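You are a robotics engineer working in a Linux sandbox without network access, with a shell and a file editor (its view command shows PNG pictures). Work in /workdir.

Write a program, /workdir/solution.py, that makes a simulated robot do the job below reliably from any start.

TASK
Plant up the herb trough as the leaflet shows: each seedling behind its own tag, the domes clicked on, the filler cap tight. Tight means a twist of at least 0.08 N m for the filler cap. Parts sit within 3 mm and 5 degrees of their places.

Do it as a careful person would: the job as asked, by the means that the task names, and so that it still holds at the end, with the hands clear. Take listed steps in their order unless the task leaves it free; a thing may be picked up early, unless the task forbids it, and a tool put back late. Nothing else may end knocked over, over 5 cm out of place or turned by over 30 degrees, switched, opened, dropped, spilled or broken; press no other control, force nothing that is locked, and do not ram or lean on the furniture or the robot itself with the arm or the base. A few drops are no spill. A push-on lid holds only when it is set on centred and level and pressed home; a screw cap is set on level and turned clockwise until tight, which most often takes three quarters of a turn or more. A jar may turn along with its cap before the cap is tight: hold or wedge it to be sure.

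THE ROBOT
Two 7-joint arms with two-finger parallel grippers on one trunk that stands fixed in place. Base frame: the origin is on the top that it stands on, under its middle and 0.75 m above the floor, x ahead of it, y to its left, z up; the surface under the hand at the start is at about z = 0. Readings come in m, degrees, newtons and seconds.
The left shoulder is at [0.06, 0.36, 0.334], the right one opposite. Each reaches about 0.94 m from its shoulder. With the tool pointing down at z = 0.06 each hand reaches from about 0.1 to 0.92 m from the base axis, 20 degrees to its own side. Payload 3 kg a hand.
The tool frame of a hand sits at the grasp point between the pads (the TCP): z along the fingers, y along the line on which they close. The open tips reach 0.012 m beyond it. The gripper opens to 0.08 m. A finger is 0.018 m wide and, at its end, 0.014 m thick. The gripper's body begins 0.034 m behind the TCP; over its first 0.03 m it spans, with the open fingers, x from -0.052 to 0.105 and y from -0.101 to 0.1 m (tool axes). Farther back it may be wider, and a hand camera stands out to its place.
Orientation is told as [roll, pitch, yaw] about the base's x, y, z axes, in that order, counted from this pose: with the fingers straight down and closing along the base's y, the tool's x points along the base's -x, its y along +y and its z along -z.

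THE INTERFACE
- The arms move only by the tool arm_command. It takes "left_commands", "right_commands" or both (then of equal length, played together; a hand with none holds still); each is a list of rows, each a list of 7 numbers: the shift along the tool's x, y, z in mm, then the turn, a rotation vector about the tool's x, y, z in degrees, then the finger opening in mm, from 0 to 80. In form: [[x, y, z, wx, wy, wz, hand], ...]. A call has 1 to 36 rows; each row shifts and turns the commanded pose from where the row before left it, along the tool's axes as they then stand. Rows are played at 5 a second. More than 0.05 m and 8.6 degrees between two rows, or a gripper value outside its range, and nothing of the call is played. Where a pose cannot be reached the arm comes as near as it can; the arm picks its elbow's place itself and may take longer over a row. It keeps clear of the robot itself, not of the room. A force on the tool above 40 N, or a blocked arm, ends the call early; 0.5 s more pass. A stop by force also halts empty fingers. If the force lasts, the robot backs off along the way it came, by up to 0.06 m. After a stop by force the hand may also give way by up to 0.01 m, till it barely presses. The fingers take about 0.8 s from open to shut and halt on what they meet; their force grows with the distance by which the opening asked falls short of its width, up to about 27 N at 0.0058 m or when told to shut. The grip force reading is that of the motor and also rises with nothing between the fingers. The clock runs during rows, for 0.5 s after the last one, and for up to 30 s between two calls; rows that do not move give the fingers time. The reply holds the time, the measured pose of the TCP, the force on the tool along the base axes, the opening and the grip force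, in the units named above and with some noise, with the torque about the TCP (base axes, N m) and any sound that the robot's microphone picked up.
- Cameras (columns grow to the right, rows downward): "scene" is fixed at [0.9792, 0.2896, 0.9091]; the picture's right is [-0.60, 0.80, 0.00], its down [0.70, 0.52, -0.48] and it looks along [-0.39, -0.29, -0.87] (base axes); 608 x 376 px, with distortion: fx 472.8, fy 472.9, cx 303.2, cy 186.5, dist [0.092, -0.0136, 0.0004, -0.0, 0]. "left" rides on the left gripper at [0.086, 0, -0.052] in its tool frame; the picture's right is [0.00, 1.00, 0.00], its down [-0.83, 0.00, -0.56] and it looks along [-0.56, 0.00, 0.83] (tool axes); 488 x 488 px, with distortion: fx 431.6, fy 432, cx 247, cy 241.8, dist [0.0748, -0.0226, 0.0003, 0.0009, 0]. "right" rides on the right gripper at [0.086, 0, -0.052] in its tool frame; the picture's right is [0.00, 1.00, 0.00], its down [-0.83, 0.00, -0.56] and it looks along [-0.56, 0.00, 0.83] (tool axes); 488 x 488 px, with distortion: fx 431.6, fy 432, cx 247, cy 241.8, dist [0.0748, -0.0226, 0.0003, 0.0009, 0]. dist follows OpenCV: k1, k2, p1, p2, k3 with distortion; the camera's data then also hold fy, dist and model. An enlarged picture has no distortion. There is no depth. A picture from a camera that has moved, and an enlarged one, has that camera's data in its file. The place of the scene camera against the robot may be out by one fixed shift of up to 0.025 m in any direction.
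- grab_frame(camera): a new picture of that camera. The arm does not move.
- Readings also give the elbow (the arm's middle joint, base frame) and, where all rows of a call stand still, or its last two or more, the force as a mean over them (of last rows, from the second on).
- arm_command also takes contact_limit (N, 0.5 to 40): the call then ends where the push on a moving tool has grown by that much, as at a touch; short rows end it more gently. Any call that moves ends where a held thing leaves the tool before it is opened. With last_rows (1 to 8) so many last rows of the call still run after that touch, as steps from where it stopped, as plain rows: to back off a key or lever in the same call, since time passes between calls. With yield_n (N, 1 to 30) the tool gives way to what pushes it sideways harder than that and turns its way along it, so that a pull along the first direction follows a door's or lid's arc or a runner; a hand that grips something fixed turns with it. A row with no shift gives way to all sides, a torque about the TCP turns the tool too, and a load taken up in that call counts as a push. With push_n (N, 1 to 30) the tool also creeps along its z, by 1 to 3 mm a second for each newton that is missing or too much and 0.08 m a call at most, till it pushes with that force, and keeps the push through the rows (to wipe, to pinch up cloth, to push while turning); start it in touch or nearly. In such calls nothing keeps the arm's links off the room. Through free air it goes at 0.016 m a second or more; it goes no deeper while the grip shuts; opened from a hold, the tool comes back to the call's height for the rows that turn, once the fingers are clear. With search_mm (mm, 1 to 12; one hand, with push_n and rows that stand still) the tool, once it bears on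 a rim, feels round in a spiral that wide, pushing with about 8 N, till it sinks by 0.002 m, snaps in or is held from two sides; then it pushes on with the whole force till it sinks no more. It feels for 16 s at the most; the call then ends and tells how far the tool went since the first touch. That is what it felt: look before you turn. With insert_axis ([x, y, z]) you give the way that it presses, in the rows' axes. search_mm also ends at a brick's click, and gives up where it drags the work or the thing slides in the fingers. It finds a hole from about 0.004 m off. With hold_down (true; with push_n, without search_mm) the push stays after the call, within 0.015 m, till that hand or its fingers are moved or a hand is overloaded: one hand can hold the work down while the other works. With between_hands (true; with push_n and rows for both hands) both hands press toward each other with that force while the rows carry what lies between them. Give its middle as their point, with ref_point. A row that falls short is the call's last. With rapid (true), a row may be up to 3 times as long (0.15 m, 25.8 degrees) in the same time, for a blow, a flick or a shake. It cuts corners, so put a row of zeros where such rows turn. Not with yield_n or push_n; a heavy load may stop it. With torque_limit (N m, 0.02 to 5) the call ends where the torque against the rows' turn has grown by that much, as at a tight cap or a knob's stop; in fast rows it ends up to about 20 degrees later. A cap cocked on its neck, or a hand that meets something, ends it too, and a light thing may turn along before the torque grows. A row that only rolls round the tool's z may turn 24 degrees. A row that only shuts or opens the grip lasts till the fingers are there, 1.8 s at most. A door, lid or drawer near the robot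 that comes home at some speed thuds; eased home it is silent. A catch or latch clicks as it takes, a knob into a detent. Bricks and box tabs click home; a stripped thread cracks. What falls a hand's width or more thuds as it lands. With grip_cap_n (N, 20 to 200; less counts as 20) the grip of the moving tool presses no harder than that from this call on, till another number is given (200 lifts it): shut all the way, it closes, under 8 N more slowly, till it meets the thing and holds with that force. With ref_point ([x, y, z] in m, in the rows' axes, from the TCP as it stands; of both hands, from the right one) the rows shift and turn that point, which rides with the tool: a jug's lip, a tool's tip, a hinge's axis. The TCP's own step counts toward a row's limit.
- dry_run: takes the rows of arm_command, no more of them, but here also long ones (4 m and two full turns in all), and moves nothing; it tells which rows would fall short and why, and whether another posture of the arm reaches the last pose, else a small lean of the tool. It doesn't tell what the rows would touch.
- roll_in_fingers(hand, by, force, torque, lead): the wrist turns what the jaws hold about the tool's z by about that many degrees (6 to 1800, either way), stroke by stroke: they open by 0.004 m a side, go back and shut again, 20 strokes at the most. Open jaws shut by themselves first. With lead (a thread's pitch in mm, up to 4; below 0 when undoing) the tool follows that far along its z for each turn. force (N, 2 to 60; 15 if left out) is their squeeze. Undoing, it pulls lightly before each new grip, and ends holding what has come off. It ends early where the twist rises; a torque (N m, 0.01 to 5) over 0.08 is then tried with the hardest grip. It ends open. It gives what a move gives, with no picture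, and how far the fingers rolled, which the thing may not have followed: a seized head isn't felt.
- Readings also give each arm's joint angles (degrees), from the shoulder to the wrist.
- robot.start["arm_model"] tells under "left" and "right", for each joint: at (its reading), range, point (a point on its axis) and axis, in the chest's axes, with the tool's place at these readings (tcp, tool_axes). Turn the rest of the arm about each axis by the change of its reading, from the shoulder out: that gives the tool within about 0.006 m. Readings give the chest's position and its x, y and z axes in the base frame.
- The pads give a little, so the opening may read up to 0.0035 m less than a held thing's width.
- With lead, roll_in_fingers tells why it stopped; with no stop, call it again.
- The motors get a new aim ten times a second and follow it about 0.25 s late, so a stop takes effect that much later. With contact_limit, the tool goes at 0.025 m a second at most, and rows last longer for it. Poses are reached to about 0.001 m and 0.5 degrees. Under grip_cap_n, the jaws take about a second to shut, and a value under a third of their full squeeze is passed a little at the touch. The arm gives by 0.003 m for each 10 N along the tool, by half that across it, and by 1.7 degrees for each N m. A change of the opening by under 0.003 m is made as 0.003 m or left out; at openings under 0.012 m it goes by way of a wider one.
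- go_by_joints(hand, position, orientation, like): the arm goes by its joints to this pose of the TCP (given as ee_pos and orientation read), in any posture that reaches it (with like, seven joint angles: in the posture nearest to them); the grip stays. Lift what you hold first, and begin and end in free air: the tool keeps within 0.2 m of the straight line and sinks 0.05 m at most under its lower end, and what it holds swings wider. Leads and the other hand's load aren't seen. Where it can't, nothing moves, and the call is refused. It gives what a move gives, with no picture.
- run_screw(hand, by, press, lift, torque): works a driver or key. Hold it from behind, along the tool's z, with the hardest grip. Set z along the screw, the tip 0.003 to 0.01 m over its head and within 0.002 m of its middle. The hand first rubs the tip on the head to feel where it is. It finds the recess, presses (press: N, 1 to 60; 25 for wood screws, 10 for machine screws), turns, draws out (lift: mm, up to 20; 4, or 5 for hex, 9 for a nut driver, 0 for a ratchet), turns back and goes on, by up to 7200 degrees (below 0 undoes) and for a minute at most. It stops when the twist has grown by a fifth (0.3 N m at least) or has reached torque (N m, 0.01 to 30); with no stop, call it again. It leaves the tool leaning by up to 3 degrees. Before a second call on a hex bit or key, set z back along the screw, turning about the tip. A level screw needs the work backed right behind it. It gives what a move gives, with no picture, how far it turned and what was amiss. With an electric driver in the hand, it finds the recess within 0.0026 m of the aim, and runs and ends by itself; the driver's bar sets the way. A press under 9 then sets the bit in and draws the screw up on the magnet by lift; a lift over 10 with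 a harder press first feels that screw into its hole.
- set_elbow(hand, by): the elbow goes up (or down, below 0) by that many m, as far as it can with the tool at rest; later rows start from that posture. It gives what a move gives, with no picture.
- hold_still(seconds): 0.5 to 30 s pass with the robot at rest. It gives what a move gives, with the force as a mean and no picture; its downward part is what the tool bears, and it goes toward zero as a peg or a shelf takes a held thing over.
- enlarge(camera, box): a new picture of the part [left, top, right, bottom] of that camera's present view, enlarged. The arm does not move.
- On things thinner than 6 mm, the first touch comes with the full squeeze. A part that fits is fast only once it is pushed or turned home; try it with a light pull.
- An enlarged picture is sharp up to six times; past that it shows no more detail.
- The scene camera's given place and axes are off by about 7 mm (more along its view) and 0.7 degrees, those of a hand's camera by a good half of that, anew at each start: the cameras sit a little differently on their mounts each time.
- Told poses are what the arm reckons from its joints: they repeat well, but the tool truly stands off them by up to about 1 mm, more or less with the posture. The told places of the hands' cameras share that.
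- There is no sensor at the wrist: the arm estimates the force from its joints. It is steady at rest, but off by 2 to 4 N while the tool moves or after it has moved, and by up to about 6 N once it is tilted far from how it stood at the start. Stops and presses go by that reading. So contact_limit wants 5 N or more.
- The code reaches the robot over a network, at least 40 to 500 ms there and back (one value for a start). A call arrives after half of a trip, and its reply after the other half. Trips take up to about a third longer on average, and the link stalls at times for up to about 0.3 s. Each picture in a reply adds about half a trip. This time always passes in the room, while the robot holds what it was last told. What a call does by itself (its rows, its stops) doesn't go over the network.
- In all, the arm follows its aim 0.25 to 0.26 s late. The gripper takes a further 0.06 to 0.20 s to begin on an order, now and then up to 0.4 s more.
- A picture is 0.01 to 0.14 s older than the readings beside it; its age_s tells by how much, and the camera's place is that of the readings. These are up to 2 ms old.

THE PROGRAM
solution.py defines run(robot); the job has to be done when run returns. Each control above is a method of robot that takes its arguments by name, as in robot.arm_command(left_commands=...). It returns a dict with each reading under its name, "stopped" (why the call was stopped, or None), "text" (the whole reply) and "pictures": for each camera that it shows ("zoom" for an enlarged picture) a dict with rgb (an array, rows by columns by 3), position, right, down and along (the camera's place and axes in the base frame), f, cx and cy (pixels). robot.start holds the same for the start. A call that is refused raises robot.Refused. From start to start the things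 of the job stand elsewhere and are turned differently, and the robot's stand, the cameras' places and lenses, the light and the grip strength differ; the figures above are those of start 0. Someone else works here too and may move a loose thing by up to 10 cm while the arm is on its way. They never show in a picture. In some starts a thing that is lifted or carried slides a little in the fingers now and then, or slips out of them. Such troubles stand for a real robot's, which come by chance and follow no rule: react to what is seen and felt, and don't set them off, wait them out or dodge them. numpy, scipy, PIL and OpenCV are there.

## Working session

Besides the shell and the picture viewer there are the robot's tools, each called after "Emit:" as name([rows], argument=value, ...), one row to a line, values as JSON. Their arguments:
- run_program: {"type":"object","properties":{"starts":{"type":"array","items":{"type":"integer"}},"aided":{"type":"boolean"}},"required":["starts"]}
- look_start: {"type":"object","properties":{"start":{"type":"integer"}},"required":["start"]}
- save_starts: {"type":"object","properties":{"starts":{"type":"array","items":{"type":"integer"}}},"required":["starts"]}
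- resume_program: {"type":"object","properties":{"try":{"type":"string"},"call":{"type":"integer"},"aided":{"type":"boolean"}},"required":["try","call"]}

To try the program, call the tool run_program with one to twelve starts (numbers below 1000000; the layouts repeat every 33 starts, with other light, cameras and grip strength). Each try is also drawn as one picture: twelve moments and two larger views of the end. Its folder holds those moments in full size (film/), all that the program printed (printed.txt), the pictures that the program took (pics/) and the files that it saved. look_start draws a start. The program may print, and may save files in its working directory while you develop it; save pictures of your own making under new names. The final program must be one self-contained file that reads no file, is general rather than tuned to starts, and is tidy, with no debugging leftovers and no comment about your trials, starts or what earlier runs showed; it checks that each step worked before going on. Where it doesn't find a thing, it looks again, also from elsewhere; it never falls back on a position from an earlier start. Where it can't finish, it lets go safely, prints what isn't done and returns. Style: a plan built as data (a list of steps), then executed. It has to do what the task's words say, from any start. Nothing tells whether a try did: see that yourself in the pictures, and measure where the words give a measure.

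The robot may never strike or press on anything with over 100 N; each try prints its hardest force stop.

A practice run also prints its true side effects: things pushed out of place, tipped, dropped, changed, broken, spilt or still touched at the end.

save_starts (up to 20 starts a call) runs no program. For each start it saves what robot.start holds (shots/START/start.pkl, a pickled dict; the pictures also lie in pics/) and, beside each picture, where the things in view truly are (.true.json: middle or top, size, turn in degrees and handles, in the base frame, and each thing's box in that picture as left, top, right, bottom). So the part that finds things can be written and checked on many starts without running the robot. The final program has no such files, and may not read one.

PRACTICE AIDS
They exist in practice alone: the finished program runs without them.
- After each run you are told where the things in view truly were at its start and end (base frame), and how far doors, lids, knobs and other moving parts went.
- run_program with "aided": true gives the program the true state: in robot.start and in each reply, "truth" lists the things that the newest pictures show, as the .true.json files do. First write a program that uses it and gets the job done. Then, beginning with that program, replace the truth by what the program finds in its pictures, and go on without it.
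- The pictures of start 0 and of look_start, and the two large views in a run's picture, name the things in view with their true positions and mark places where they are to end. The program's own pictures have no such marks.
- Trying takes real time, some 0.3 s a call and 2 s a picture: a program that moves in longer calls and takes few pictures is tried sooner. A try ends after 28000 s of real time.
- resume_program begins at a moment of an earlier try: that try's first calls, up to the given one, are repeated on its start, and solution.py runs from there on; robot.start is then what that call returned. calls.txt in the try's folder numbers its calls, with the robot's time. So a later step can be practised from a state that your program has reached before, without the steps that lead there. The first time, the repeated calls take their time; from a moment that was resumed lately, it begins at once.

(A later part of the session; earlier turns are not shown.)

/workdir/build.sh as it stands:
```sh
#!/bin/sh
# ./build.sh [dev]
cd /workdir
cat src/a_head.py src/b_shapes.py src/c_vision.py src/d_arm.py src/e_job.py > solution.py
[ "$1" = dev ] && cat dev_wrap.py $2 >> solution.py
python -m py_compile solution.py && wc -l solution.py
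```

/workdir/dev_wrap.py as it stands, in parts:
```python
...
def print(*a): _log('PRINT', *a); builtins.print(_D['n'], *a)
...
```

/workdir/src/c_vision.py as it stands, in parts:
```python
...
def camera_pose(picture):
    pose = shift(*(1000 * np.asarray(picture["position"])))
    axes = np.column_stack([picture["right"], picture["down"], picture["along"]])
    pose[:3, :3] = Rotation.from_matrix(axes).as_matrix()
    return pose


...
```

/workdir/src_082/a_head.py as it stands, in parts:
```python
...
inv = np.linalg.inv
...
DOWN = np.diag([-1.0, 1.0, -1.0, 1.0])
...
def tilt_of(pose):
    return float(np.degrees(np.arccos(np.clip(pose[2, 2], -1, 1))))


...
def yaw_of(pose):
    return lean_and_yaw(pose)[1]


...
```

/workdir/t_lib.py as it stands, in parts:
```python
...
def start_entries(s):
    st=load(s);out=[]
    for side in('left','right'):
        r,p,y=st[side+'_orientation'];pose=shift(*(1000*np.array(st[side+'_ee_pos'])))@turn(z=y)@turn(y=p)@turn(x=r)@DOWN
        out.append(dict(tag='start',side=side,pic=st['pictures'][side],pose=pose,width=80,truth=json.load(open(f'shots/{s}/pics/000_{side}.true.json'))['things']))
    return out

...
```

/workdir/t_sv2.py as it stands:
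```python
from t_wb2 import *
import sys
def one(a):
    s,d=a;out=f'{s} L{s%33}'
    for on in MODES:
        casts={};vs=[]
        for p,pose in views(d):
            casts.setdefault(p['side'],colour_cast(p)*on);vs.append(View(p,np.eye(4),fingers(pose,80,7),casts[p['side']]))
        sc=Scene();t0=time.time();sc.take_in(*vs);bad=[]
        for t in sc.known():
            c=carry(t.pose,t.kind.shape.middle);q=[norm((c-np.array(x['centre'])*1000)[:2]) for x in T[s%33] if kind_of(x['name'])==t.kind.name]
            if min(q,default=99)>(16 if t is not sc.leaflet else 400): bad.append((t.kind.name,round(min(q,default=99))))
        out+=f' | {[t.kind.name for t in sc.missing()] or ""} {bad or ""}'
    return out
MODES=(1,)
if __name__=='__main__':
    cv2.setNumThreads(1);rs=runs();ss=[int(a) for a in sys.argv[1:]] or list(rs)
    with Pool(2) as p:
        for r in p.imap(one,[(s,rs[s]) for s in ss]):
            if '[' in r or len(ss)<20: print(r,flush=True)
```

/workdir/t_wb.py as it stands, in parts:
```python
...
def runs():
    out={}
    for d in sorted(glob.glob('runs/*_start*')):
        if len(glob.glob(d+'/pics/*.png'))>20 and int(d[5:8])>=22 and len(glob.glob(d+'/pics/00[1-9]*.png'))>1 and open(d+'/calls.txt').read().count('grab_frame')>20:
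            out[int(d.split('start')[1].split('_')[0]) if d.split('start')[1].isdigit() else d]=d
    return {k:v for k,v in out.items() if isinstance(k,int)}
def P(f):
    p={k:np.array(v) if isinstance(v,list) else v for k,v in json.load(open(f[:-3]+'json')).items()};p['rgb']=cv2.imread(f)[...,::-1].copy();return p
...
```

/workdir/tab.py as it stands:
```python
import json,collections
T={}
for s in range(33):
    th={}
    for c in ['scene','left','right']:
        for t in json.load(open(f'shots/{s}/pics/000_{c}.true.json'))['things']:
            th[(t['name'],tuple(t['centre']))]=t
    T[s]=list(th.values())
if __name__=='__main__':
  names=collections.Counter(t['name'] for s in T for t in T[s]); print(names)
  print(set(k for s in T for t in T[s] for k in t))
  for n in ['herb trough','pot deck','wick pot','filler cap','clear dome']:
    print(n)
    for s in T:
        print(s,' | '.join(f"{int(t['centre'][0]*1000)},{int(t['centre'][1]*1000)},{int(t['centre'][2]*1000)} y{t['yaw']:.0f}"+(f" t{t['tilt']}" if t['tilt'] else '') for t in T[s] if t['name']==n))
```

```bash
cd /workdir && cat fm.py; sed -n 150,260p runs/083_start402300/calls.txt | awk '{printf "%s:%s:%s ",$1,$2,substr($4,1,4)}'; echo; grep -v "arm_command$\|grab_frame$\|dry_run$" runs/083_start402300/calls.txt | head -20; ls runs/083_start402300/film; sed -n 260,620p src/e_job.py
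```

```text
"""fm.py run start t0 t1 : pictures of a plain run between two robot times"""
import sys,glob,cv2,re
from mont import mont
d=f'runs/{int(sys.argv[1]):03d}_start{sys.argv[2]}';fs=sorted(f for f in glob.glob(d+'/pics/*.png') if '/000_' not in f)
g=[l.split() for l in open(d+'/calls.txt') if 'grab_frame' in l];print(len(fs),len(g));ims=[]
for f,(n,t,*_) in zip(fs,g):
    if any(float(a)<=float(t)<=float(b) for a,b in zip(sys.argv[3::2],sys.argv[4::2])):
        im=cv2.resize(cv2.imread(f)[...,::-1],(220,220),interpolation=cv2.INTER_AREA);cv2.putText(im,f'{n} {t}s',(3,14),0,.5,(255,255,0),1);ims.append(im)
mont(ims,8,'v/a.png')
150:354.9:arm_ 151:355.0:grab 152:355.8:dry_ 153:355.9:dry_ 154:358.5:arm_ 155:358.6:grab 156:361.0:arm_ 157:361.1:grab 158:363.3:arm_ 159:364.7:arm_ 160:366.6:arm_ 161:367.8:arm_ 162:367.9:grab 163:370.5:arm_ 164:371.9:arm_ 165:372.0:grab 166:375.3:arm_ 167:376.9:go_b 168:382.3:arm_ 169:382.4:grab 170:384.1:go_b 171:389.5:arm_ 172:393.3:arm_ 173:393.4:grab 174:396.0:arm_ 175:396.1:grab 176:398.6:arm_ 177:398.9:grab 178:403.0:arm_ 179:403.1:grab 180:406.2:arm_ 181:406.3:grab 182:409.0:arm_ 183:409.1:grab 184:412.1:arm_ 185:413.7:go_b 186:418.3:arm_ 187:418.4:grab 188:420.1:go_b 189:422.9:arm_ 190:423.0:grab 191:435.0:arm_ 192:438.2:arm_ 193:438.3:grab 194:442.0:arm_ 195:442.1:grab 196:445.4:arm_ 197:445.4:grab 198:448.1:arm_ 199:448.2:grab 200:459.0:arm_ 201:460.4:go_b 202:464.9:arm_ 203:465.0:grab 204:467.4:arm_ 205:467.5:grab 206:470.2:arm_ 207:470.3:grab 208:473.4:arm_ 209:473.4:grab 210:482.4:arm_ 211:485.5:arm_ 212:485.6:grab 213:488.2:arm_ 214:488.3:grab 215:491.0:arm_ 216:491.1:grab 217:493.8:arm_ 218:493.9:grab 219:502.5:arm_ 220:507.3:arm_ 221:507.4:grab 222:509.5:go_b 223:513.5:arm_ 224:513.6:grab 225:517.3:arm_ 226:517.4:grab 227:521.7:arm_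 228:524.7:arm_ 229:524.8:grab 230:535.0:arm_ 231:536.5:go_b 232:542.0:arm_ 233:542.0:grab 234:543.7:go_b 235:549.2:arm_ 236:553.8:arm_ 237:553.9:grab 238:557.0:arm_ 239:557.1:grab 240:559.7:arm_ 241:559.8:grab 242:562.9:arm_ 243:564.4:go_b 244:569.0:arm_ 245:569.1:grab 246:570.8:go_b 247:573.6:arm_ 248:573.7:grab 249:588.4:arm_ 250:591.6:arm_ 251:591.7:grab 252:595.3:arm_ 253:595.4:grab 254:598.7:arm_ 255:598.8:grab 256:600.6:go_b 257:603.2:arm_ 258:603.3:grab 259:610.2:go_b 260:615.0:arm_ 
11 20.9 s go_by_joints
56 128.4 s go_by_joints
59 136.1 s go_by_joints
67 162.1 s go_by_joints
87 244.6 s roll_in_fingers
143 335.0 s go_by_joints
146 342.3 s go_by_joints
167 376.9 s go_by_joints
170 384.1 s go_by_joints
185 413.7 s go_by_joints
188 420.1 s go_by_joints
201 460.4 s go_by_joints
222 509.5 s go_by_joints
231 536.5 s go_by_joints
234 543.7 s go_by_joints
243 564.4 s go_by_joints
246 570.8 s go_by_joints
256 600.6 s go_by_joints
259 610.2 s go_by_joints
261 616.5 s go_by_joints
00_0s.png
01_53s.png
02_96s.png
03_142s.png
04_245s.png
05_348s.png
06_542s.png
07_753s.png
08_982s.png
09_1152s.png
10_1347s.png
11_1530s.png
            BODY_CORNERS, box((-9, 9), both_ways(opening / 2 + 14), (12,))))
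        tilt, wrist = tilt_of(tool @ DOWN), arm.wrist(tool)
        if tilt > 78 or body < 16 or tips < -4 or wrist[2] < 110:
            return -np.inf
        strain = max(arm.strain(tool), arm.strain(shift(z=50) @ tool))
        failures = sum(apart(pose, tool) < 8 and norm(turn_of(inv(pose) @ tool)) < 20
                       for pose in self.shunned)
        if strain > 1.3 or failures > 1:
            return -np.inf
        room = min(clearance(pose, hand_boxes(opening), around)
                   for pose in (tool, tool @ shift(z=-25), tool @ shift(z=-55), shift(z=40) @ tool))
        elbow_room = arm.elbow_room(tool, around)
        if room < 0 or elbow_room < 76 or np.any(norm(around - wrist, axis=1) < 60):
            return -np.inf
        line_of_sight = carry(tool, np.outer(span(0.3, 1, 0.1), arm.mount[:3, 3] - (0, 0, 24)))
        sight = cdist(line_of_sight, around).min(initial=20.0)
        return (min(room, 4 + room / 5) + elbow_room / 15 + sight / 4 - 3 * strain - 4 * failures
                - tilt / 15 - max(50 - body, 0) / 10 - norm(tool[:3, 3] - arm.shoulder) / 150)

    def around(self, thing, pose):
        """The obstacles that matter in handling the thing at that pose."""
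        points = self.scene.obstacles(thing)
        points = points[(norm(points - pose[:3, 3], axis=1) < 420) | (points[:, 2] > TALL)]
        support = points[:, 2] < thing.shape.lowest(pose) + 5
        points[support, 2] -= 7  # the fingertips may touch what it rests on
        return points

    def approaches(self, arm, thing, pose, tools, opening):
        """These tool poses on the thing, as (merit, pose in the base frame)."""
        around = self.around(thing, pose)
        return [(self.merit(arm, pose @ tool, opening, around), pose @ tool) for tool in tools]

    def choose(self, thing, hold, targets=()):
        """A grip on the thing, and the pose at one of the targets to which it can be taken."""
        options = []
        for arm, lean in itertools.product(self.arms, hold.leans):
            tools = [hold.tool(spin, lean) for spin in hold.spins or level_spins(thing.pose)]
            picks = self.approaches(arm, thing, thing.pose, tools, hold.openings[0])
            if arm.trim is None or max(merit for merit, _ in picks) == -np.inf:
                continue
            pairs = [] if targets else list(zip(picks, picks))
            for target in targets:
                tools = [hold.tool(spin, lean) for spin in hold.spins or level_spins(target)]
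                places = self.approaches(arm, thing, target, tools, hold.openings[1])
                pairs += zip(picks, places) if hold.spins else itertools.product(picks, places)
            options += [(a + b + min(a, b) - apart(pick, place) / 100, arm, lean, pick, place)
                        for (a, pick), (b, place) in pairs if a + b > -np.inf]
        reached = {}
        for _, arm, lean, pick, place in sorted(options, key=lambda option: -option[0]):
            for tool in (pick, place):
                if id(tool) not in reached:
                    reached[id(tool)] = self.call_on(arm).can_reach(shift(z=70) @ tool, tool)
                if not reached[id(tool)]:
                    break
            else:
                if not hold.spins:
                    thing.pose = pick @ inv(hold.tool(0, lean))
                grasp = inv(pick) @ thing.pose
                return Grip(arm, thing, hold, grasp), place @ grasp
        raise OutOfReach(f"the {thing.kind.name} is out of reach")

    # ---- picking and setting down

    def close_on(self, grip, *other_fingers):
        """Comes at the thing along the fingers, looking twice on the way, and takes it."""
        arm, thing, hold = grip.arm, grip.thing, grip.hold
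        self.shunned.append(thing.pose @ inv(grip.grasp))
        arm.opening = float(hold.openings[0])
        self.travel(arm, thing.pose @ inv(grip.grasp) @ shift(z=-55))
        for back in (24, 0):
            sighting = self.scene.follow(arm.look(*other_fingers), thing)
            in_view = sighting.outline.seen > 0.3
            if in_view and sighting.score > 0.5:
                thing.pose = settled(sighting, thing.pose, hold)
            elif in_view and not (askew(thing) and sighting.score > 0.35):
                raise Trouble(f"the {thing.kind.name} is not where it was")
            goal = thing.pose @ inv(grip.grasp)
            x, y, z = carry(inv(goal), arm.pose[:3, 3])
            if np.hypot(x, y) > 2.5:
                arm.move(goal @ shift(z=z))
            if arm.lower(goal @ shift(z=-back), 4.0, 8):
                if carry(inv(goal), arm.pose[:3, 3])[2] < -5:
                    raise Trouble(f"the hand met something on its way to the {thing.kind.name}")
                arm.move(shift(z=1) @ arm.pose)
        if thing.shape is SEEDLING:
            arm.pinch(2 * SEEDLING.corners[:, 0].max())
        else:
            arm.grip(0)
            if arm.width > hold.widths[1]:
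                arm.play([arm.pose @ shift(z=-3)] * 4)  # frees fingertips that bear on something
        if not hold.widths[0] < arm.width < hold.widths[1]:
            arm.grip(hold.openings[0])
            raise Trouble(f"the fingers did not close on the {thing.kind.name}")
        self.shunned.pop()
        self.scene.vacate(thing)
        arm.load, arm.hold, thing.state = thing, hold, "held"
        arm.origin = None if askew(thing) and tilt_of(thing.pose) < 45 else thing.pose
        arm.grasp = shift(*carry(inv(arm.pose), goal[:3, 3]) * (1, 0, 1)) @ grip.grasp

    def pick(self, grip):
        arm = grip.arm
        self.close_on(grip)
        arm.lower(shift(z=22) @ arm.pose, 4.0, 30)
        arm.move(shift(z=23) @ arm.pose)
        self.sight_load(arm, arm.look())

    def let_go(self, arm, rise=60):
        """Opens the fingers, backs them out if one is inside the thing, and draws the hand up."""
        arm.grip(arm.hold.openings[1])
        arm.load.pose, arm.load.state, arm.load = arm.pose @ arm.grasp, "loose", None
        if arm.hold.aside:
            arm.move(arm.pose @ shift(z=-30))
        arm.move(shift(z=rise) @ arm.pose)

    def set_down(self, arm, target):
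        """Puts the held thing on the ground at that pose."""
        self.travel(self.call_on(arm), shift(z=35) @ target @ inv(arm.grasp))
        for _ in range(2):
            self.sight_load(arm, arm.look())
            arm.move(shift(z=10) @ target @ inv(arm.grasp))
        arm.lower(shift(z=-FLOOR - 1) @ target @ inv(arm.grasp), 1.0, 6)
        self.let_go(arm, 80)

    def hand_over(self, giver, hold):
        """Offers the held thing to the other hand, which takes it in that hold."""
        thing, taker = giver.load, next(arm for arm in self.arms if arm is not giver)
        side, angle = np.sign(giver.shoulder[1]), 180 - tilt_of(giver.grasp)
        meeting = shift(520, np.clip(giver.pose[1, 3], -180, 180), 250)
        self.travel(giver, meeting @ turn(x=-side * angle / 2) @ turn(z=-side * 90) @ DOWN)
        self.sight_load(giver, giver.look())
        tool = min((hold.tool(spin, 0) for spin in hold.spins or (90, -90)),
                   key=lambda tool: abs(yaw_of(thing.pose @ tool @ DOWN)))
        taker.opening = float(hold.openings[0])
        self.travel(taker, thing.pose @ tool @ shift(z=-130))
        if not hold.spins:
            thing.pose = thing.pose @ tool @ inv(hold.tool(0, 0))
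            tool = hold.tool(0, 0)
        self.close_on(Grip(taker, thing, hold, inv(tool)), *giver.fingers(2.0))
        taker.origin, giver.load = None, None
        giver.grip(giver.hold.openings[0])
        giver.move(giver.pose @ shift(z=-90))
        self.sight_load(taker, taker.look())
        return self.call_on(taker)

    def best_turn(self, arm, targets):
        """One of the targets, turned about its axis as suits the hand that holds the thing."""
        spins = (0, 180) if arm.hold.spins else ALL_ROUND
        tools = [turn(z=spin) @ inv(arm.grasp) for spin in spins]
        places = [place for target in targets
                  for place in self.approaches(arm, arm.load, target, tools, arm.hold.openings[1])]
        for merit, place in sorted(places, key=lambda place: -place[0]):
            if merit > -np.inf and arm.can_reach(shift(z=70) @ place, place):
                return place @ arm.grasp
        raise Trouble(f"the place for the {arm.load.kind.name} is out of reach")

    def put_back(self, arm):
        """Sets the held thing down where it was, if it rested well there, or on a free spot."""
        if arm.origin is None:
            arm.origin = self.best_turn(arm, self.scene.free_spots(arm.load))
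        self.set_down(arm, arm.origin)

    def ease(self, thing, pose, hold):
        """How well the thing could be taken from above in that hold if it lay at that pose."""
        tools = sorted((hold.tool(spin, lean) for lean in hold.leans
                        for spin in hold.spins or level_spins(pose)),
                       key=lambda tool: tilt_of(pose @ tool @ DOWN))[:10]
        return max(merit for arm in self.arms
                   for merit, _ in self.approaches(arm, thing, pose, tools, hold.openings[0]))

    def better_rests(self, thing, spots, hold):
        """Lists of poses on these spots: standing ones, then lying ones that suit that hold."""
        shape = thing.shape
        if spots and not thing.kind.standing:
            yield spots
        stances = [shape.fallen, turn(x=180)] if shape is CAP else [shape.fallen]
        for stance in stances if spots and askew(thing) else ():
            lying = shape.laid(stance @ shift(*-shape.middle), 0)
            poses = [spot @ turn(z=yaw) @ lying for spot in spots for yaw in ALL_ROUND[::2]]
            poses.sort(key=lambda at: apart(at, thing.pose) / 200 - self.ease(thing, at, hold))
            yield poses[:14]
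            yield poses[:60]

    def ways_out(self, thing, holds):
        """Directions in which a fallen thing would get to where it could be taken."""
        tried = set()
        for way in self.scene.free_ways(thing) if tilt_of(thing.pose) > 65 else ():
            goal, course = shift(*way) @ thing.pose, round(heading(way))
            if (course not in tried and all(apart(goal, other) > 12 for other in self.shunned)
                    and any(self.ease(thing, goal, hold) > -np.inf for hold in holds)):
                self.shunned.append(goal)
                tried.add(course)
                yield way / norm(way)

    def coax(self, thing, way):
        """Moves a fallen thing a little that way with the shut fingers.

        They push it from behind where they have room, and else roll or drag it by its top.
        """
        def worth(option):
            arm, sunk, start, end = option
            merit = self.merit(arm, start, 0, around)
            return merit if merit == -np.inf else min(merit, self.merit(arm, end, 0, around)) + sunk

        points, around = carry(thing.pose, thing.shape.skin), self.around(thing, thing.pose)
        flat = thing.kind.standing is not None
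        crest = points[points[:, 2] > points[:, 2].max() - (4 if flat else 1)]
        top = crest.mean(axis=0)
        if flat:  # it may as well be touched toward its freest end
            top += 0.7 * (crest[cdist(crest, around).min(axis=1).argmax()] - top)
        behind = ((points - top) @ way).min() - 18
        tools = [POKE.tool(yaw_of(self.scene.trough.pose) + spin, lean)
                 for spin in POKE.spins for lean in POKE.leans]
        options = [(arm, sunk, *(shift(*top + step * way - (0, 0, sunk)) @ tool for step in steps))
                   for sunk, steps in ((14, (behind, behind + 60)), (0, (2 if flat else -6, 45)))
                   for arm in self.arms for tool in tools]
        arm, sunk, start, end = best = max(options, key=worth)
        if worth(best) == -np.inf:
            raise OutOfReach(f"the {thing.kind.name} is out of reach")
        arm.opening = 0.0
        self.travel(self.call_on(arm), shift(z=15 + sunk) @ start)
        arm.lower(shift(z=0 if sunk else -2.5 if thing.shape is SEEDLING else -12) @ start, 1.0, 5)
        arm.lower(at_height(end, arm.pose[2, 3] - (2.2 if flat else 0.6)), 2.5, 9)
        arm.move(shift(z=60) @ arm.pose)
        thing.pose = shift(*(20 + 2 * sunk) * way) @ thing.pose

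    def make_room(self, thing):
        """Moves a thing that can't be taken as it rests, or else the nearest one in its way."""
        near = [other for other in self.scene.known() if other.state == "loose" and other.kind.small
                and other.shape is not other.kind.standing and apart(other.pose, thing.pose) < 140]
        for mover in sorted(near, key=lambda other: apart(other.pose, thing.pose)):
            handling = next(step.handling for step in PLAN if step.part == mover.kind.name)
            spots = [spot for spot in self.scene.free_spots(mover)
                     if mover is thing or apart(spot, thing.pose) > 150]
            rests = self.better_rests(mover, spots, handling.passing)
            for targets, hold in itertools.product(rests, handling.shifting):
                with suppress(OutOfReach):
                    grip, target = self.choose(mover, hold, targets)
                    self.pick(grip)
                    return self.set_down(grip.arm, target)
            for way in self.ways_out(mover, handling.shifting):
                with suppress(OutOfReach):
                    return self.coax(mover, way)
        self.shunned.clear()
        for way in self.scene.free_ways(thing) if askew(thing) else ():
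            with suppress(OutOfReach):
                return self.coax(thing, way / norm(way))
        raise OutOfReach(f"the {thing.kind.name} is out of reach")

    def stand_up(self, thing, handling):
        """Takes a fallen thing with one hand and then, in its hold for fitting, with the other."""
        if not handling.passing or tilt_of(thing.pose) < 45:
            raise OutOfReach(f"the {thing.kind.name} has not fallen over")
        grip, _ = self.choose(thing, handling.passing)
        self.pick(grip)
        return self.hand_over(grip.arm, handling.fitting)

    def fetch(self, thing, step):
        """Gets the thing into a hand, ready to be set in; gives the arm and the seated pose."""
        for _ in range(5):
            with suppress(OutOfReach):
                grip, target = self.choose(thing, step.handling.fitting, [self.seat(step)])
                self.pick(grip)
                return grip.arm, target
            try:
                arm = self.stand_up(thing, step.handling)
                if thing.kind.standing:
                    return arm, self.best_turn(arm, [self.seat(step)])
                self.put_back(arm)
            except OutOfReach:
                self.make_room(thing)
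            self.locate(thing)
        raise OutOfReach(f"the {thing.kind.name} is out of reach")

    # ---- fitting a part

    def pots_at(self, pose):
        return [pot for pot in self.scene.known()
                if pot.shape is POT and pot.state == "seated" and apart(pot.pose, pose) < 10]

    def seat(self, step):
        """The pose in which the step's part belongs; seedlings and domes go by their pot."""
        if step.part == "deck":
            return self.scene.trough.pose @ shift(*step.seat)
        pose = self.scene.deck.pose @ shift(*step.seat)
        for pot in self.pots_at(pose):
            pose[:2, 3] = carry(pot.pose, [0, 0, 48])[:2]
        return pose

    def aim(self, arm, step, spin):
        """Looks at the held part and at its seat, and gives the tool pose that would seat it."""
        view, scene = arm.look(), self.scene
        self.sight_load(arm, view)
        if arm.load is not scene.deck:
            self.sight_deck(view)
        for pot in self.pots_at(self.seat(step)):
            sighting = fit(view, POT, pot.pose, leeway((1, 1, 0.1), 0.1),
                           scene.known(pot, scene.trough))
            if sighting.score > 0.6 and sighting.outline.seen > 0.25:
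                pot.pose = sighting.pose
        return self.seat(step) @ turn(z=spin) @ inv(arm.grasp)

    def set_in(self, arm, step, spin, bias):
        """Brings the held part over its seat and into it, off by the bias along the tool's x."""
        depth, play = step.handling.depth, step.handling.play
        self.travel(arm, shift(z=depth + 25) @ self.seat(step) @ turn(z=spin) @ inv(arm.grasp))
        for _ in range(4):
            goal = self.aim(arm, step, spin) @ shift(x=bias)
            over = shift(z=depth + 5) @ goal
            off = (over @ arm.grasp - arm.load.pose)[:3, 3]
            if norm(off[:2]) < play and norm(off) < 3 and swing_between(over, arm.pose) < 1.2:
                break
            arm.move(over)
        step.handling.fasten(self, arm, goal)

    def rest_in(self, arm, goal):
        """Lowers a part until it rests in its seat."""
        if not arm.lower(shift(z=7) @ goal, 3.0, 7):
            arm.lower(shift(z=-1.5) @ goal, 1.0, 6)
        for reach in (2.5, 4.0):
            if arm.above(goal) > 2.2:
                arm.jiggle(reach, reach / 3, 6)
        self.expect_at(arm, goal, 3.0)

    def plant(self, arm, goal):
        """Lowers a seedling onto the floor of its pot without pressing it."""
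        arm.lower(shift(z=0.5) @ goal, 2.5, 6)
        self.expect_at(arm, goal, 8.0)

    def push_in(self, arm, goal):
        """Pushes a tag's stem down its socket, feeling for the slot if it meets the rim."""
        arm.lower(shift(z=11) @ goal, 0.8, 6)
        if arm.above(goal) > 14:
            arm.play([arm.pose] * 3, push_n=10, search_mm=4)
        self.expect_at(arm, goal, 15.0)
        arm.lower(at_height(arm.pose, goal[2, 3] - 5), 1.2, 14)
        self.expect_at(arm, goal, 8.0)

    def click_on(self, arm, goal):
        """Presses a dome onto its pot, giving way sideways, until it is heard to snap."""
        def touch_down():
            arm.lower(shift(z=-3) @ goal, 1.0, 6)
            if arm.above(goal) > 7:
                arm.jiggle(4.5, 0, 5)

        arm.lower(shift(z=14) @ goal, 4.0, 7)
        self.expect_at(arm, goal, 18.0)
        for press in (touch_down,
                      lambda: arm.play([arm.pose] * 8, push_n=20, yield_n=2),
                      lambda: arm.play([arm.pose] * 8, push_n=29, yield_n=2),
                      lambda: arm.lower(shift(z=-25) @ arm.pose, 1.0, 34)):
            press()
            if "snap" in arm.text:
                arm.play([shift(z=GIVE * max(arm.force[2], 0.0)) @ arm.pose] * 2)
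                return
            self.expect_at(arm, goal, 7.0)
        raise Stuck("the dome did not snap on")

    def screw_on(self, arm, goal):
        """Sets the cap on the neck and turns it until the twist shows that it is tight."""
        arm.lower(shift(z=3) @ goal, 0.8, 6)
        self.expect_at(arm, goal, 7.5)
```

View /workdir/runs/083_start402300/film.png

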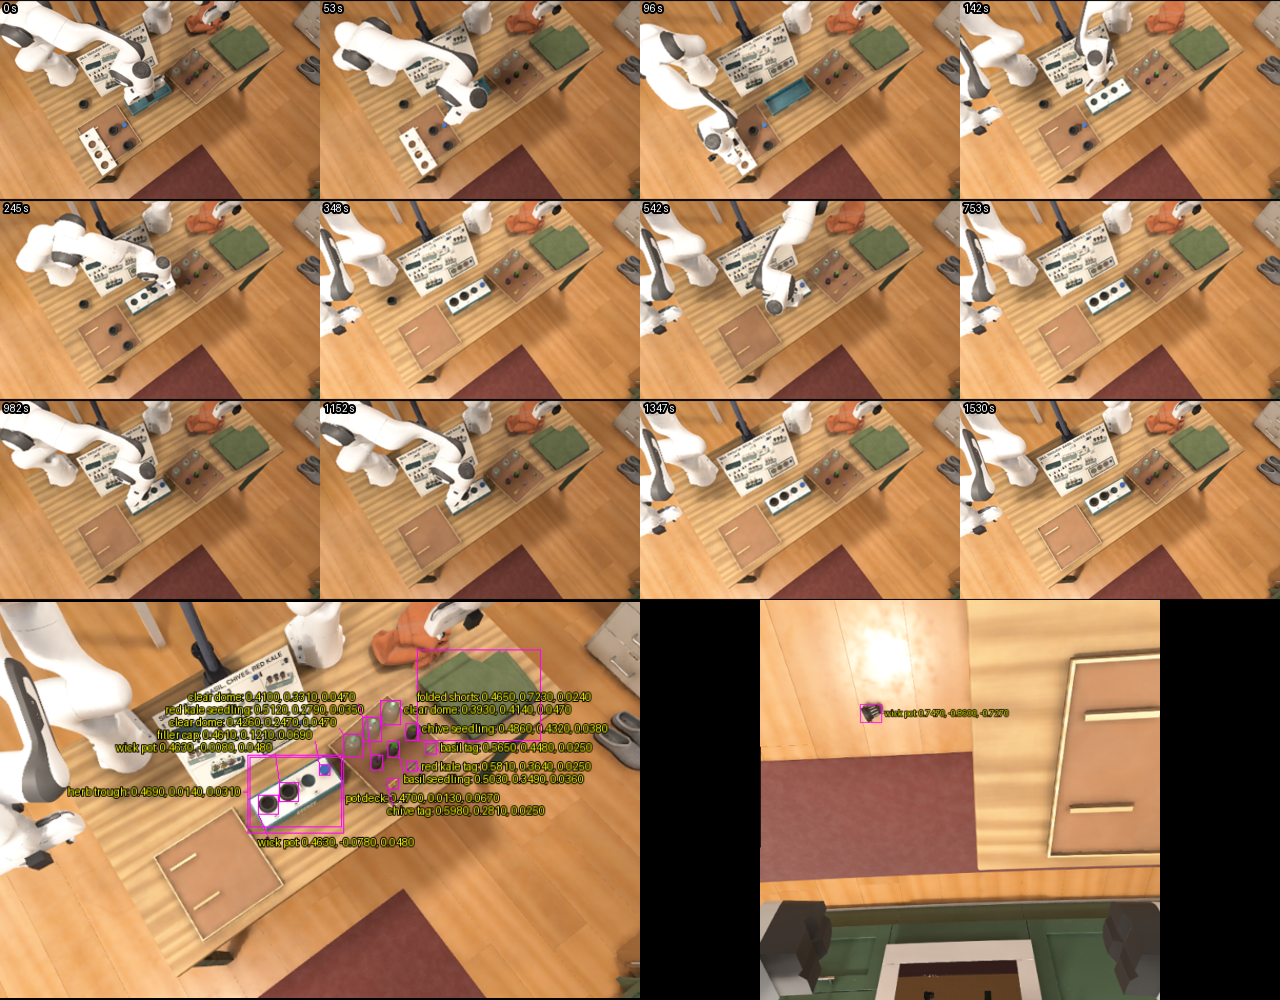

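```bash
cd /workdir && python3 fm.py 83 402300 345 405; python3 - <<'E'
from t_wb2 import *
d='runs/083_start402300';fs=sorted(f for f in glob.glob(d+'/pics/*.png') if '/000_' not in f)
g=[l.split() for l in open(d+'/calls.txt') if 'grab_frame' in l]
e=start_entries(0)[1];M=inv(e['pose'])@camera_pose(e['pic'])
for f,(n,t,*_) in zip(fs,g):
    if 345<float(t)<390: p=camera_pose(P(f))@inv(M);print(n,t,p[:3,3],round(tilt_of(p@DOWN)),round(yaw_of(p@DOWN)))
E
sed -n 620,860p src/e_job.py
```

```text
212 212
149 351.4 [ 351.96 -333.57  236.25] 34 5
151 355.0 [ 295.4  -392.92  236.38] 34 -8
155 358.6 [ 281.87 -398.87  107.63] 30 -24
157 361.1 [ 267.91 -392.76   82.04] 30 -24
162 367.9 [ 256.63 -389.5   105.68] 30 -24
165 372.0 [ 270.19 -359.43  246.47] 29 -18
169 382.4 [503.77 -11.31 248.44] 34 -40
        self.expect_at(arm, goal, 7.5)
        turned = arm.roll(by=900, torque=0.14, lead=3)
        if "torque asked" not in arm.stopped:
            turned += arm.roll(by=900, torque=0.14, lead=3)
        if "torque asked" not in arm.stopped or turned < 240:
            arm.roll(by=-900, lead=-3)
            arm.grip(0)
            raise Stuck("the cap did not run down its thread and come tight")

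    @staticmethod
    def expect_at(arm, goal, within):
        if arm.above(goal) > within:
            raise Stuck(f"the {arm.load.kind.name} did not go down into its seat")

    def sits(self, view, thing, step):
        """Whether the picture shows the part in its seat."""
        scene = self.scene
        if thing is scene.deck:
            sighting = fit_afresh(view, DECK, self.seat(step), leeway(4, 2), (), reach=8)
        else:
            self.sight_deck(view)
            sighting = fit(view, thing.shape, self.seat(step), leeway((1, 1, 0.5), 1.5),
                           scene.known(thing, scene.trough))
        level = at_height(upright(sighting.pose), self.seat(step)[2, 3])
        raised = abs(carry(sighting.pose - level, thing.shape.corners)[:, 2]).max()
        paint = own_paint(view, sighting.pose, thing.kind)
        if sighting.score < 0.45 or raised > 2.8 or paint < 0.06:
            return False
        thing.pose, thing.state = level, "seated"
        return True

    def check_seated(self, arm, thing, step):
        """Looks at a part just set in; at a tag from aslant, as the hand sees only its edge."""
        if thing.kind.standing or not self.sits(arm.look(), thing, step):
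            views = (self.view_from_above(thing.pose, 300, slant)
                     for slant in ((-30, 25) if thing.kind.standing else (0,)))
            if not any(self.sits(view, thing, step) for view in views):
                raise Trouble(f"the {thing.kind.name} does not sit in its place")

    def fit_part(self, step):
        """One attempt at a step."""
        scene = self.scene
        spare = [thing for thing in scene.things
                 if thing.kind.name == step.part and thing.state == "loose"]
        thing = min(spare, key=self.bother)
        if thing is scene.deck:
            self.locate(thing)
        covered = any(over_trough(corner, scene.trough.pose)
                      for corner in carry(scene.deck.pose, DECK.corners))
        for arm in self.arms if covered else [self.nearest_arm(scene.deck.pose)]:
            if arm.trim is None:
                self.calibrate(arm)
        if thing is not scene.deck:
            self.locate(thing)
        elif not covered:
            self.locate_trough()
        arm, target = self.fetch(thing, step)
        spin = yaw_of(inv(self.seat(step)) @ target)
        if thing is scene.deck and covered:
            self.locate_trough()
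        for bias in BIASES:
            try:
                self.set_in(self.call_on(arm), step, spin, bias)
                break
            except Stuck as trouble:
                if bias == BIASES[-1]:
                    raise
                print(f"{step.part}: {trouble}")
                arm.move(shift(z=step.handling.depth + 10) @ arm.pose)
                if isinstance(trouble, Strayed):
                    self.locate_trough()
        self.let_go(arm, 130 if thing is scene.deck else 60)
        self.check_seated(arm, thing, step)

    def bother(self, thing):
        """Ranks like parts: any on the trough, then standing ones, and of these the near ones."""
        if thing.pose is None or thing is self.scene.deck:
            return np.inf
        return (apart(thing.pose, self.scene.deck.pose) + 1000 * (tilt_of(thing.pose) > 45)
                - 2000 * aloft(thing.shape, thing.pose))

    def recover(self):
        """After trouble: gets the hands up and clear, and puts back what is held."""
        for arm in sorted(self.arms, key=lambda arm: bool(arm.load)):
            with suppress(*self.troubles):
                if arm.pose[2, 3] < 300:
                    arm.move(shift(z=50) @ arm.pose if arm.load else arm.pose @ shift(z=-50))
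            with suppress(Trouble):
                if arm.load:
                    self.sight_load(arm, arm.look())
            if arm.load:
                self.put_back(arm)

    def carry_out(self, step):
        self.shunned.clear()
        for attempt in range(ATTEMPTS):
            try:
                if attempt:
                    self.recover()
                    if self.scene.deck.state == "seated":
                        self.locate_trough()
                self.fit_part(step)
                return True
            except self.troubles as trouble:
                print(f"{step.part}: {trouble}")
        with suppress(*self.troubles):
            self.recover()
        return False

    def withdraw(self):
        """Gets the hands clear; what could not be put back is lowered onto whatever is below."""
        for arm in self.arms:
            with suppress(*self.troubles):
                if arm.load:
                    arm.lower(at_height(arm.pose, 0), 4.0, 6)
                    self.let_go(arm)
                self.travel(arm, arm.rest)


def level_spins(pose):
    """The tool's yaws on a round thing; on a fallen one the fingers have to close nearly level."""
    if abs(tilt_of(pose) - 90) > 45:
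        return ALL_ROUND
    level = heading(pose[2, :2])
    return [level + side + roll for side in (0, 180) for roll in both_ways(0, 11, 22)]


def settled(sighting, last, hold):
    """A measured pose, without the slight tilt and the spin that a round thing can't show."""
    pose = sighting.pose
    if not hold.spins:
        pose = pose @ turn(z=yaw_of(inv(pose) @ last))
    return upright(pose) if tilt_of(pose) < PLUMB and sighting.shape is not DECK else pose


# ---------------------------------------------------------------- the plan

DECKS = Handling(Job.rest_in, 6, 0.8, Hold((15, HOLE_Y, 4), (30, 24), (2, 8), spins=(90, -90)))
CAPS = Handling(
    Job.screw_on, 9.2, 0.8, Hold((0, 0, 5.5), (39, 46), (25, 32)),
    [Hold((0, 0, 8), (39, 39), (25, 32), both_ways(0, 20, 40, 140, 160, 180)),
     Hold((0, 0, 11), (39, 39), (25, 32)),
     Hold((0, 0, -1), (39, 39), (25, 32), both_ways(55, 72, 90, 108, 125), bite=4),
     Hold((0, 0, -1), (24, 24), (12, 19), both_ways(90), bite=-6, twist=90)],
    Hold((0, 0, 0), (39, 39), (25, 32), (-110, -130, -142)))
POTS = Handling(
    Job.rest_in, 38.5, 1.5, Hold((0, 0, 45.5), (66, 58), (44, 52.5), both_ways(0, 15, 30)),
    [Hold((0, 0, 45.5), (62, 58), (44, 52.5), both_ways(0, 15, 30, 45)),
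     Hold((0, 0, 10), (54, 50), (31, 42), both_ways(60, 75, 90)),
     Hold((0, 0, 17), (50, 50), (33, 43), both_ways(75, 90, 105, 120)),
     *(Hold((0, 0, 44.5), (17, 17), (2, 9), both_ways(0, 20, 40, 58), bite=9, aside=wall)
       for wall in both_ways(21))],
    Hold((0, 0, 9), (54, 50), (31, 42), (-90, -105, -120, -135)))
SEEDLINGS = Handling(
    Job.plant, 26.5, 1.2, Hold((0, 0, 28.5), (48, 41), (24, 33)),
    [Hold((0, 0, 28.5), (42, 41), (24, 33), both_ways(0, 20, 40)),
     Hold((0, 0, 8), (46, 41), (24, 33), both_ways(60, 75, 90, 110)),
     Hold((0, 0, 10), (40, 40), (24, 33), both_ways(55, 75, 90, 105, 125), bite=3)],
    Hold((0, 0, 8), (46, 41), (24, 33), (-105, -125)))
TAGS = Handling(
    Job.push_in, 17, 0.7, Hold((0, 0, 24), (20, 12), (0.7, 4.2), spins=(0, 180)),
    [Hold((0, 0, 19), (49, 49), (35, 43), both_ways(45, 60, 75, 90, 105), (90, -90), bite=3),
     Hold((0, 0, -3), (18, 18), (4.5, 10), both_ways(90), (90, -90), bite=3),
     Hold((0, 0, 10), (47, 47), (33, 41), both_ways(90), (90, -90), bite=3, twist=90)],
    Hold((0, 0, -3), (20, 20), (4.5, 10), (-90,), (90, -90), bite=3))
DOMES = Handling(
    Job.click_on, 52, 0.9, Hold((0, 0, 72), (34, 30), (9.5, 16)),
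    [Hold((0, 0, 72), (34, 34), (9.5, 16), both_ways(0, 25, 45, 55, 65, 75, 88)),
     Hold((0, 0, 75), (34, 34), (9.5, 16), both_ways(100)),
     *(Hold((0, 0, -4), (17, 17), (1, 9), both_ways(120, 135), aside=wall)
       for wall in both_ways(25))],
    Hold((0, 0, 22), (70, 66), (48, 58), (-90, -105, -120)))

PLAN = [
    Step("deck", (0, 0, DECK_LEVEL), DECKS),
    Step("filler cap", (NECK_X, HOLE_Y, 1), CAPS),
    *(Step("pot", (x, HOLE_Y, -38.5), POTS) for x in HOLES.values()),
    *(Step(f"{herb} seedling", (x, HOLE_Y, -12), SEEDLINGS) for herb, x in HOLES.items()),
    *(Step(f"{herb} tag", (x, SOCKET_Y, -9), TAGS) for herb, x in HOLES.items()),
    *(Step("dome", (x, HOLE_Y, 4), DOMES) for x in HOLES.values()),
]


def run(robot):
    job = Job(robot)
    with suppress(*job.troubles):
        job.survey(job.scene.things)
    left_over = list(itertools.dropwhile(job.carry_out, PLAN))
    job.withdraw()
    print("Not done: " + ", ".join(step.part for step in left_over) if left_over else "All done.")
```

View /workdir/v/a.png

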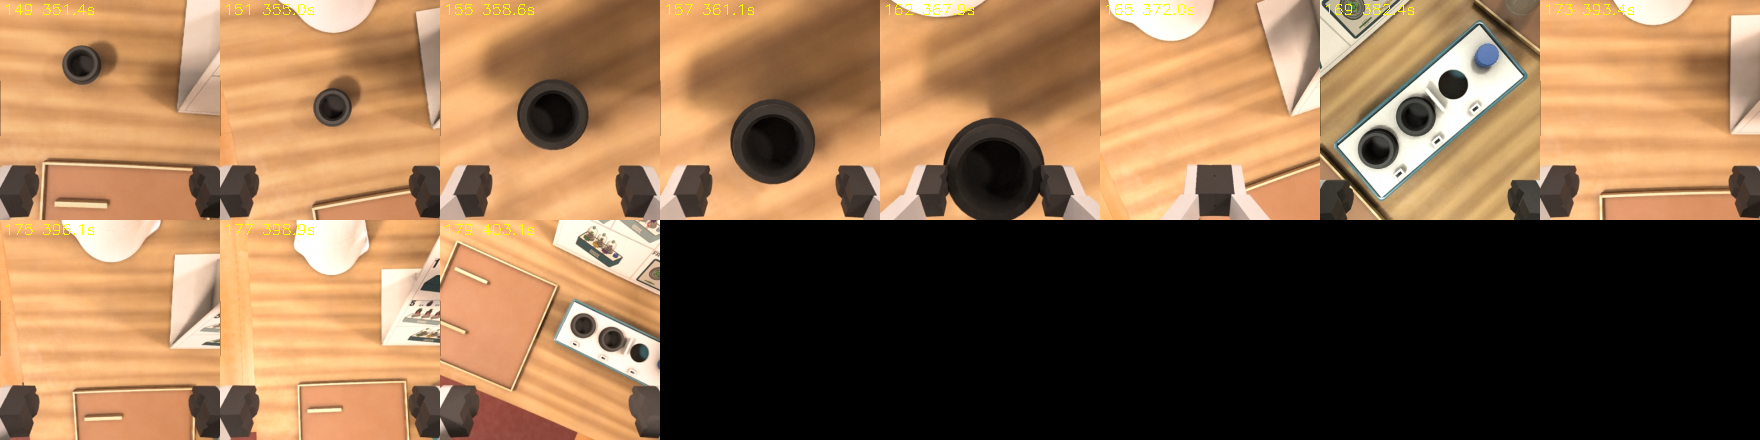

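```bash
cd /workdir; for i in $(seq 56); do pgrep -f t_sv2.py >/dev/null || break; sleep 10; done; cat sv2.txt | wc -l; pgrep -f t_sv2.py
```

```text
44
```

```bash
cd /workdir && sort -k2,2V sv2.txt | awk '{k=$2" "$4$5$6$7$8$9; a[k]=a[k]" "$1} END{for(k in a) print k, a[k]}' | sort -V; python3 - <<'E'
from t_wb import *
import collections
print(sorted(collections.Counter(s%33 for s in runs()).items()))
E
```

```text
L0 [('pot',165)]  32373 453090 66
L0 [('pot',166)]  213015
L0 [('pot',167)]  0
L2 ['pot']  2 34949 68 942416
L6 ['pot']  72
L10 ['pot']  10 226621 273349 331330 76
L11 ['pot']  11 556721 583220 77 776963
L14 ['pot']  609095
L20 ['pot']  20 414533 519770 53
L22 [('pot',88)]  22 88
L22 [('pot',94)]  179608
L22 [('pot',96)]  628705
L23 ['pot']  22166 23 323225 56 864458
L29 [('fillercap',99),('pot',103)]  29
L29 [('fillercap',99),('pot',106)]  62
L29 [('fillercap',99),('pot',109)]  25934
L29 [('fillercap',99),('pot',111)]  339302 95
L30 ['pot']  30 402300 667818 78273 96
[(0, 5), (1, 5), (2, 4), (3, 4), (4, 5), (5, 4), (6, 5), (7, 5), (8, 5), (9, 4), (10, 5), (11, 5), (12, 5), (13, 4), (14, 5), (15, 4), (16, 4), (17, 5), (18, 5), (19, 4), (20, 4), (21, 4), (22, 4), (23, 5), (24, 4), (25, 4), (26, 3), (27, 3), (28, 4), (29, 5), (30, 5), (31, 5), (32, 4)]
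```

```bash
cd /workdir && ./build.sh && cp solution.py final_084.py && rm -rf src_084 && cp -r src src_084 && cmp solution.py runs/083_start402300/solution.py && python3 - <<'E'
from tab import T
for s in (0,22,29): print(s,[t['name'] for t in T[s] if t['name'] in('wick pot','filler cap')])
E
```

```text
2000 solution.py
0 ['wick pot', 'wick pot', 'filler cap']
22 ['wick pot', 'wick pot', 'filler cap']
29 ['wick pot', 'wick pot']
```

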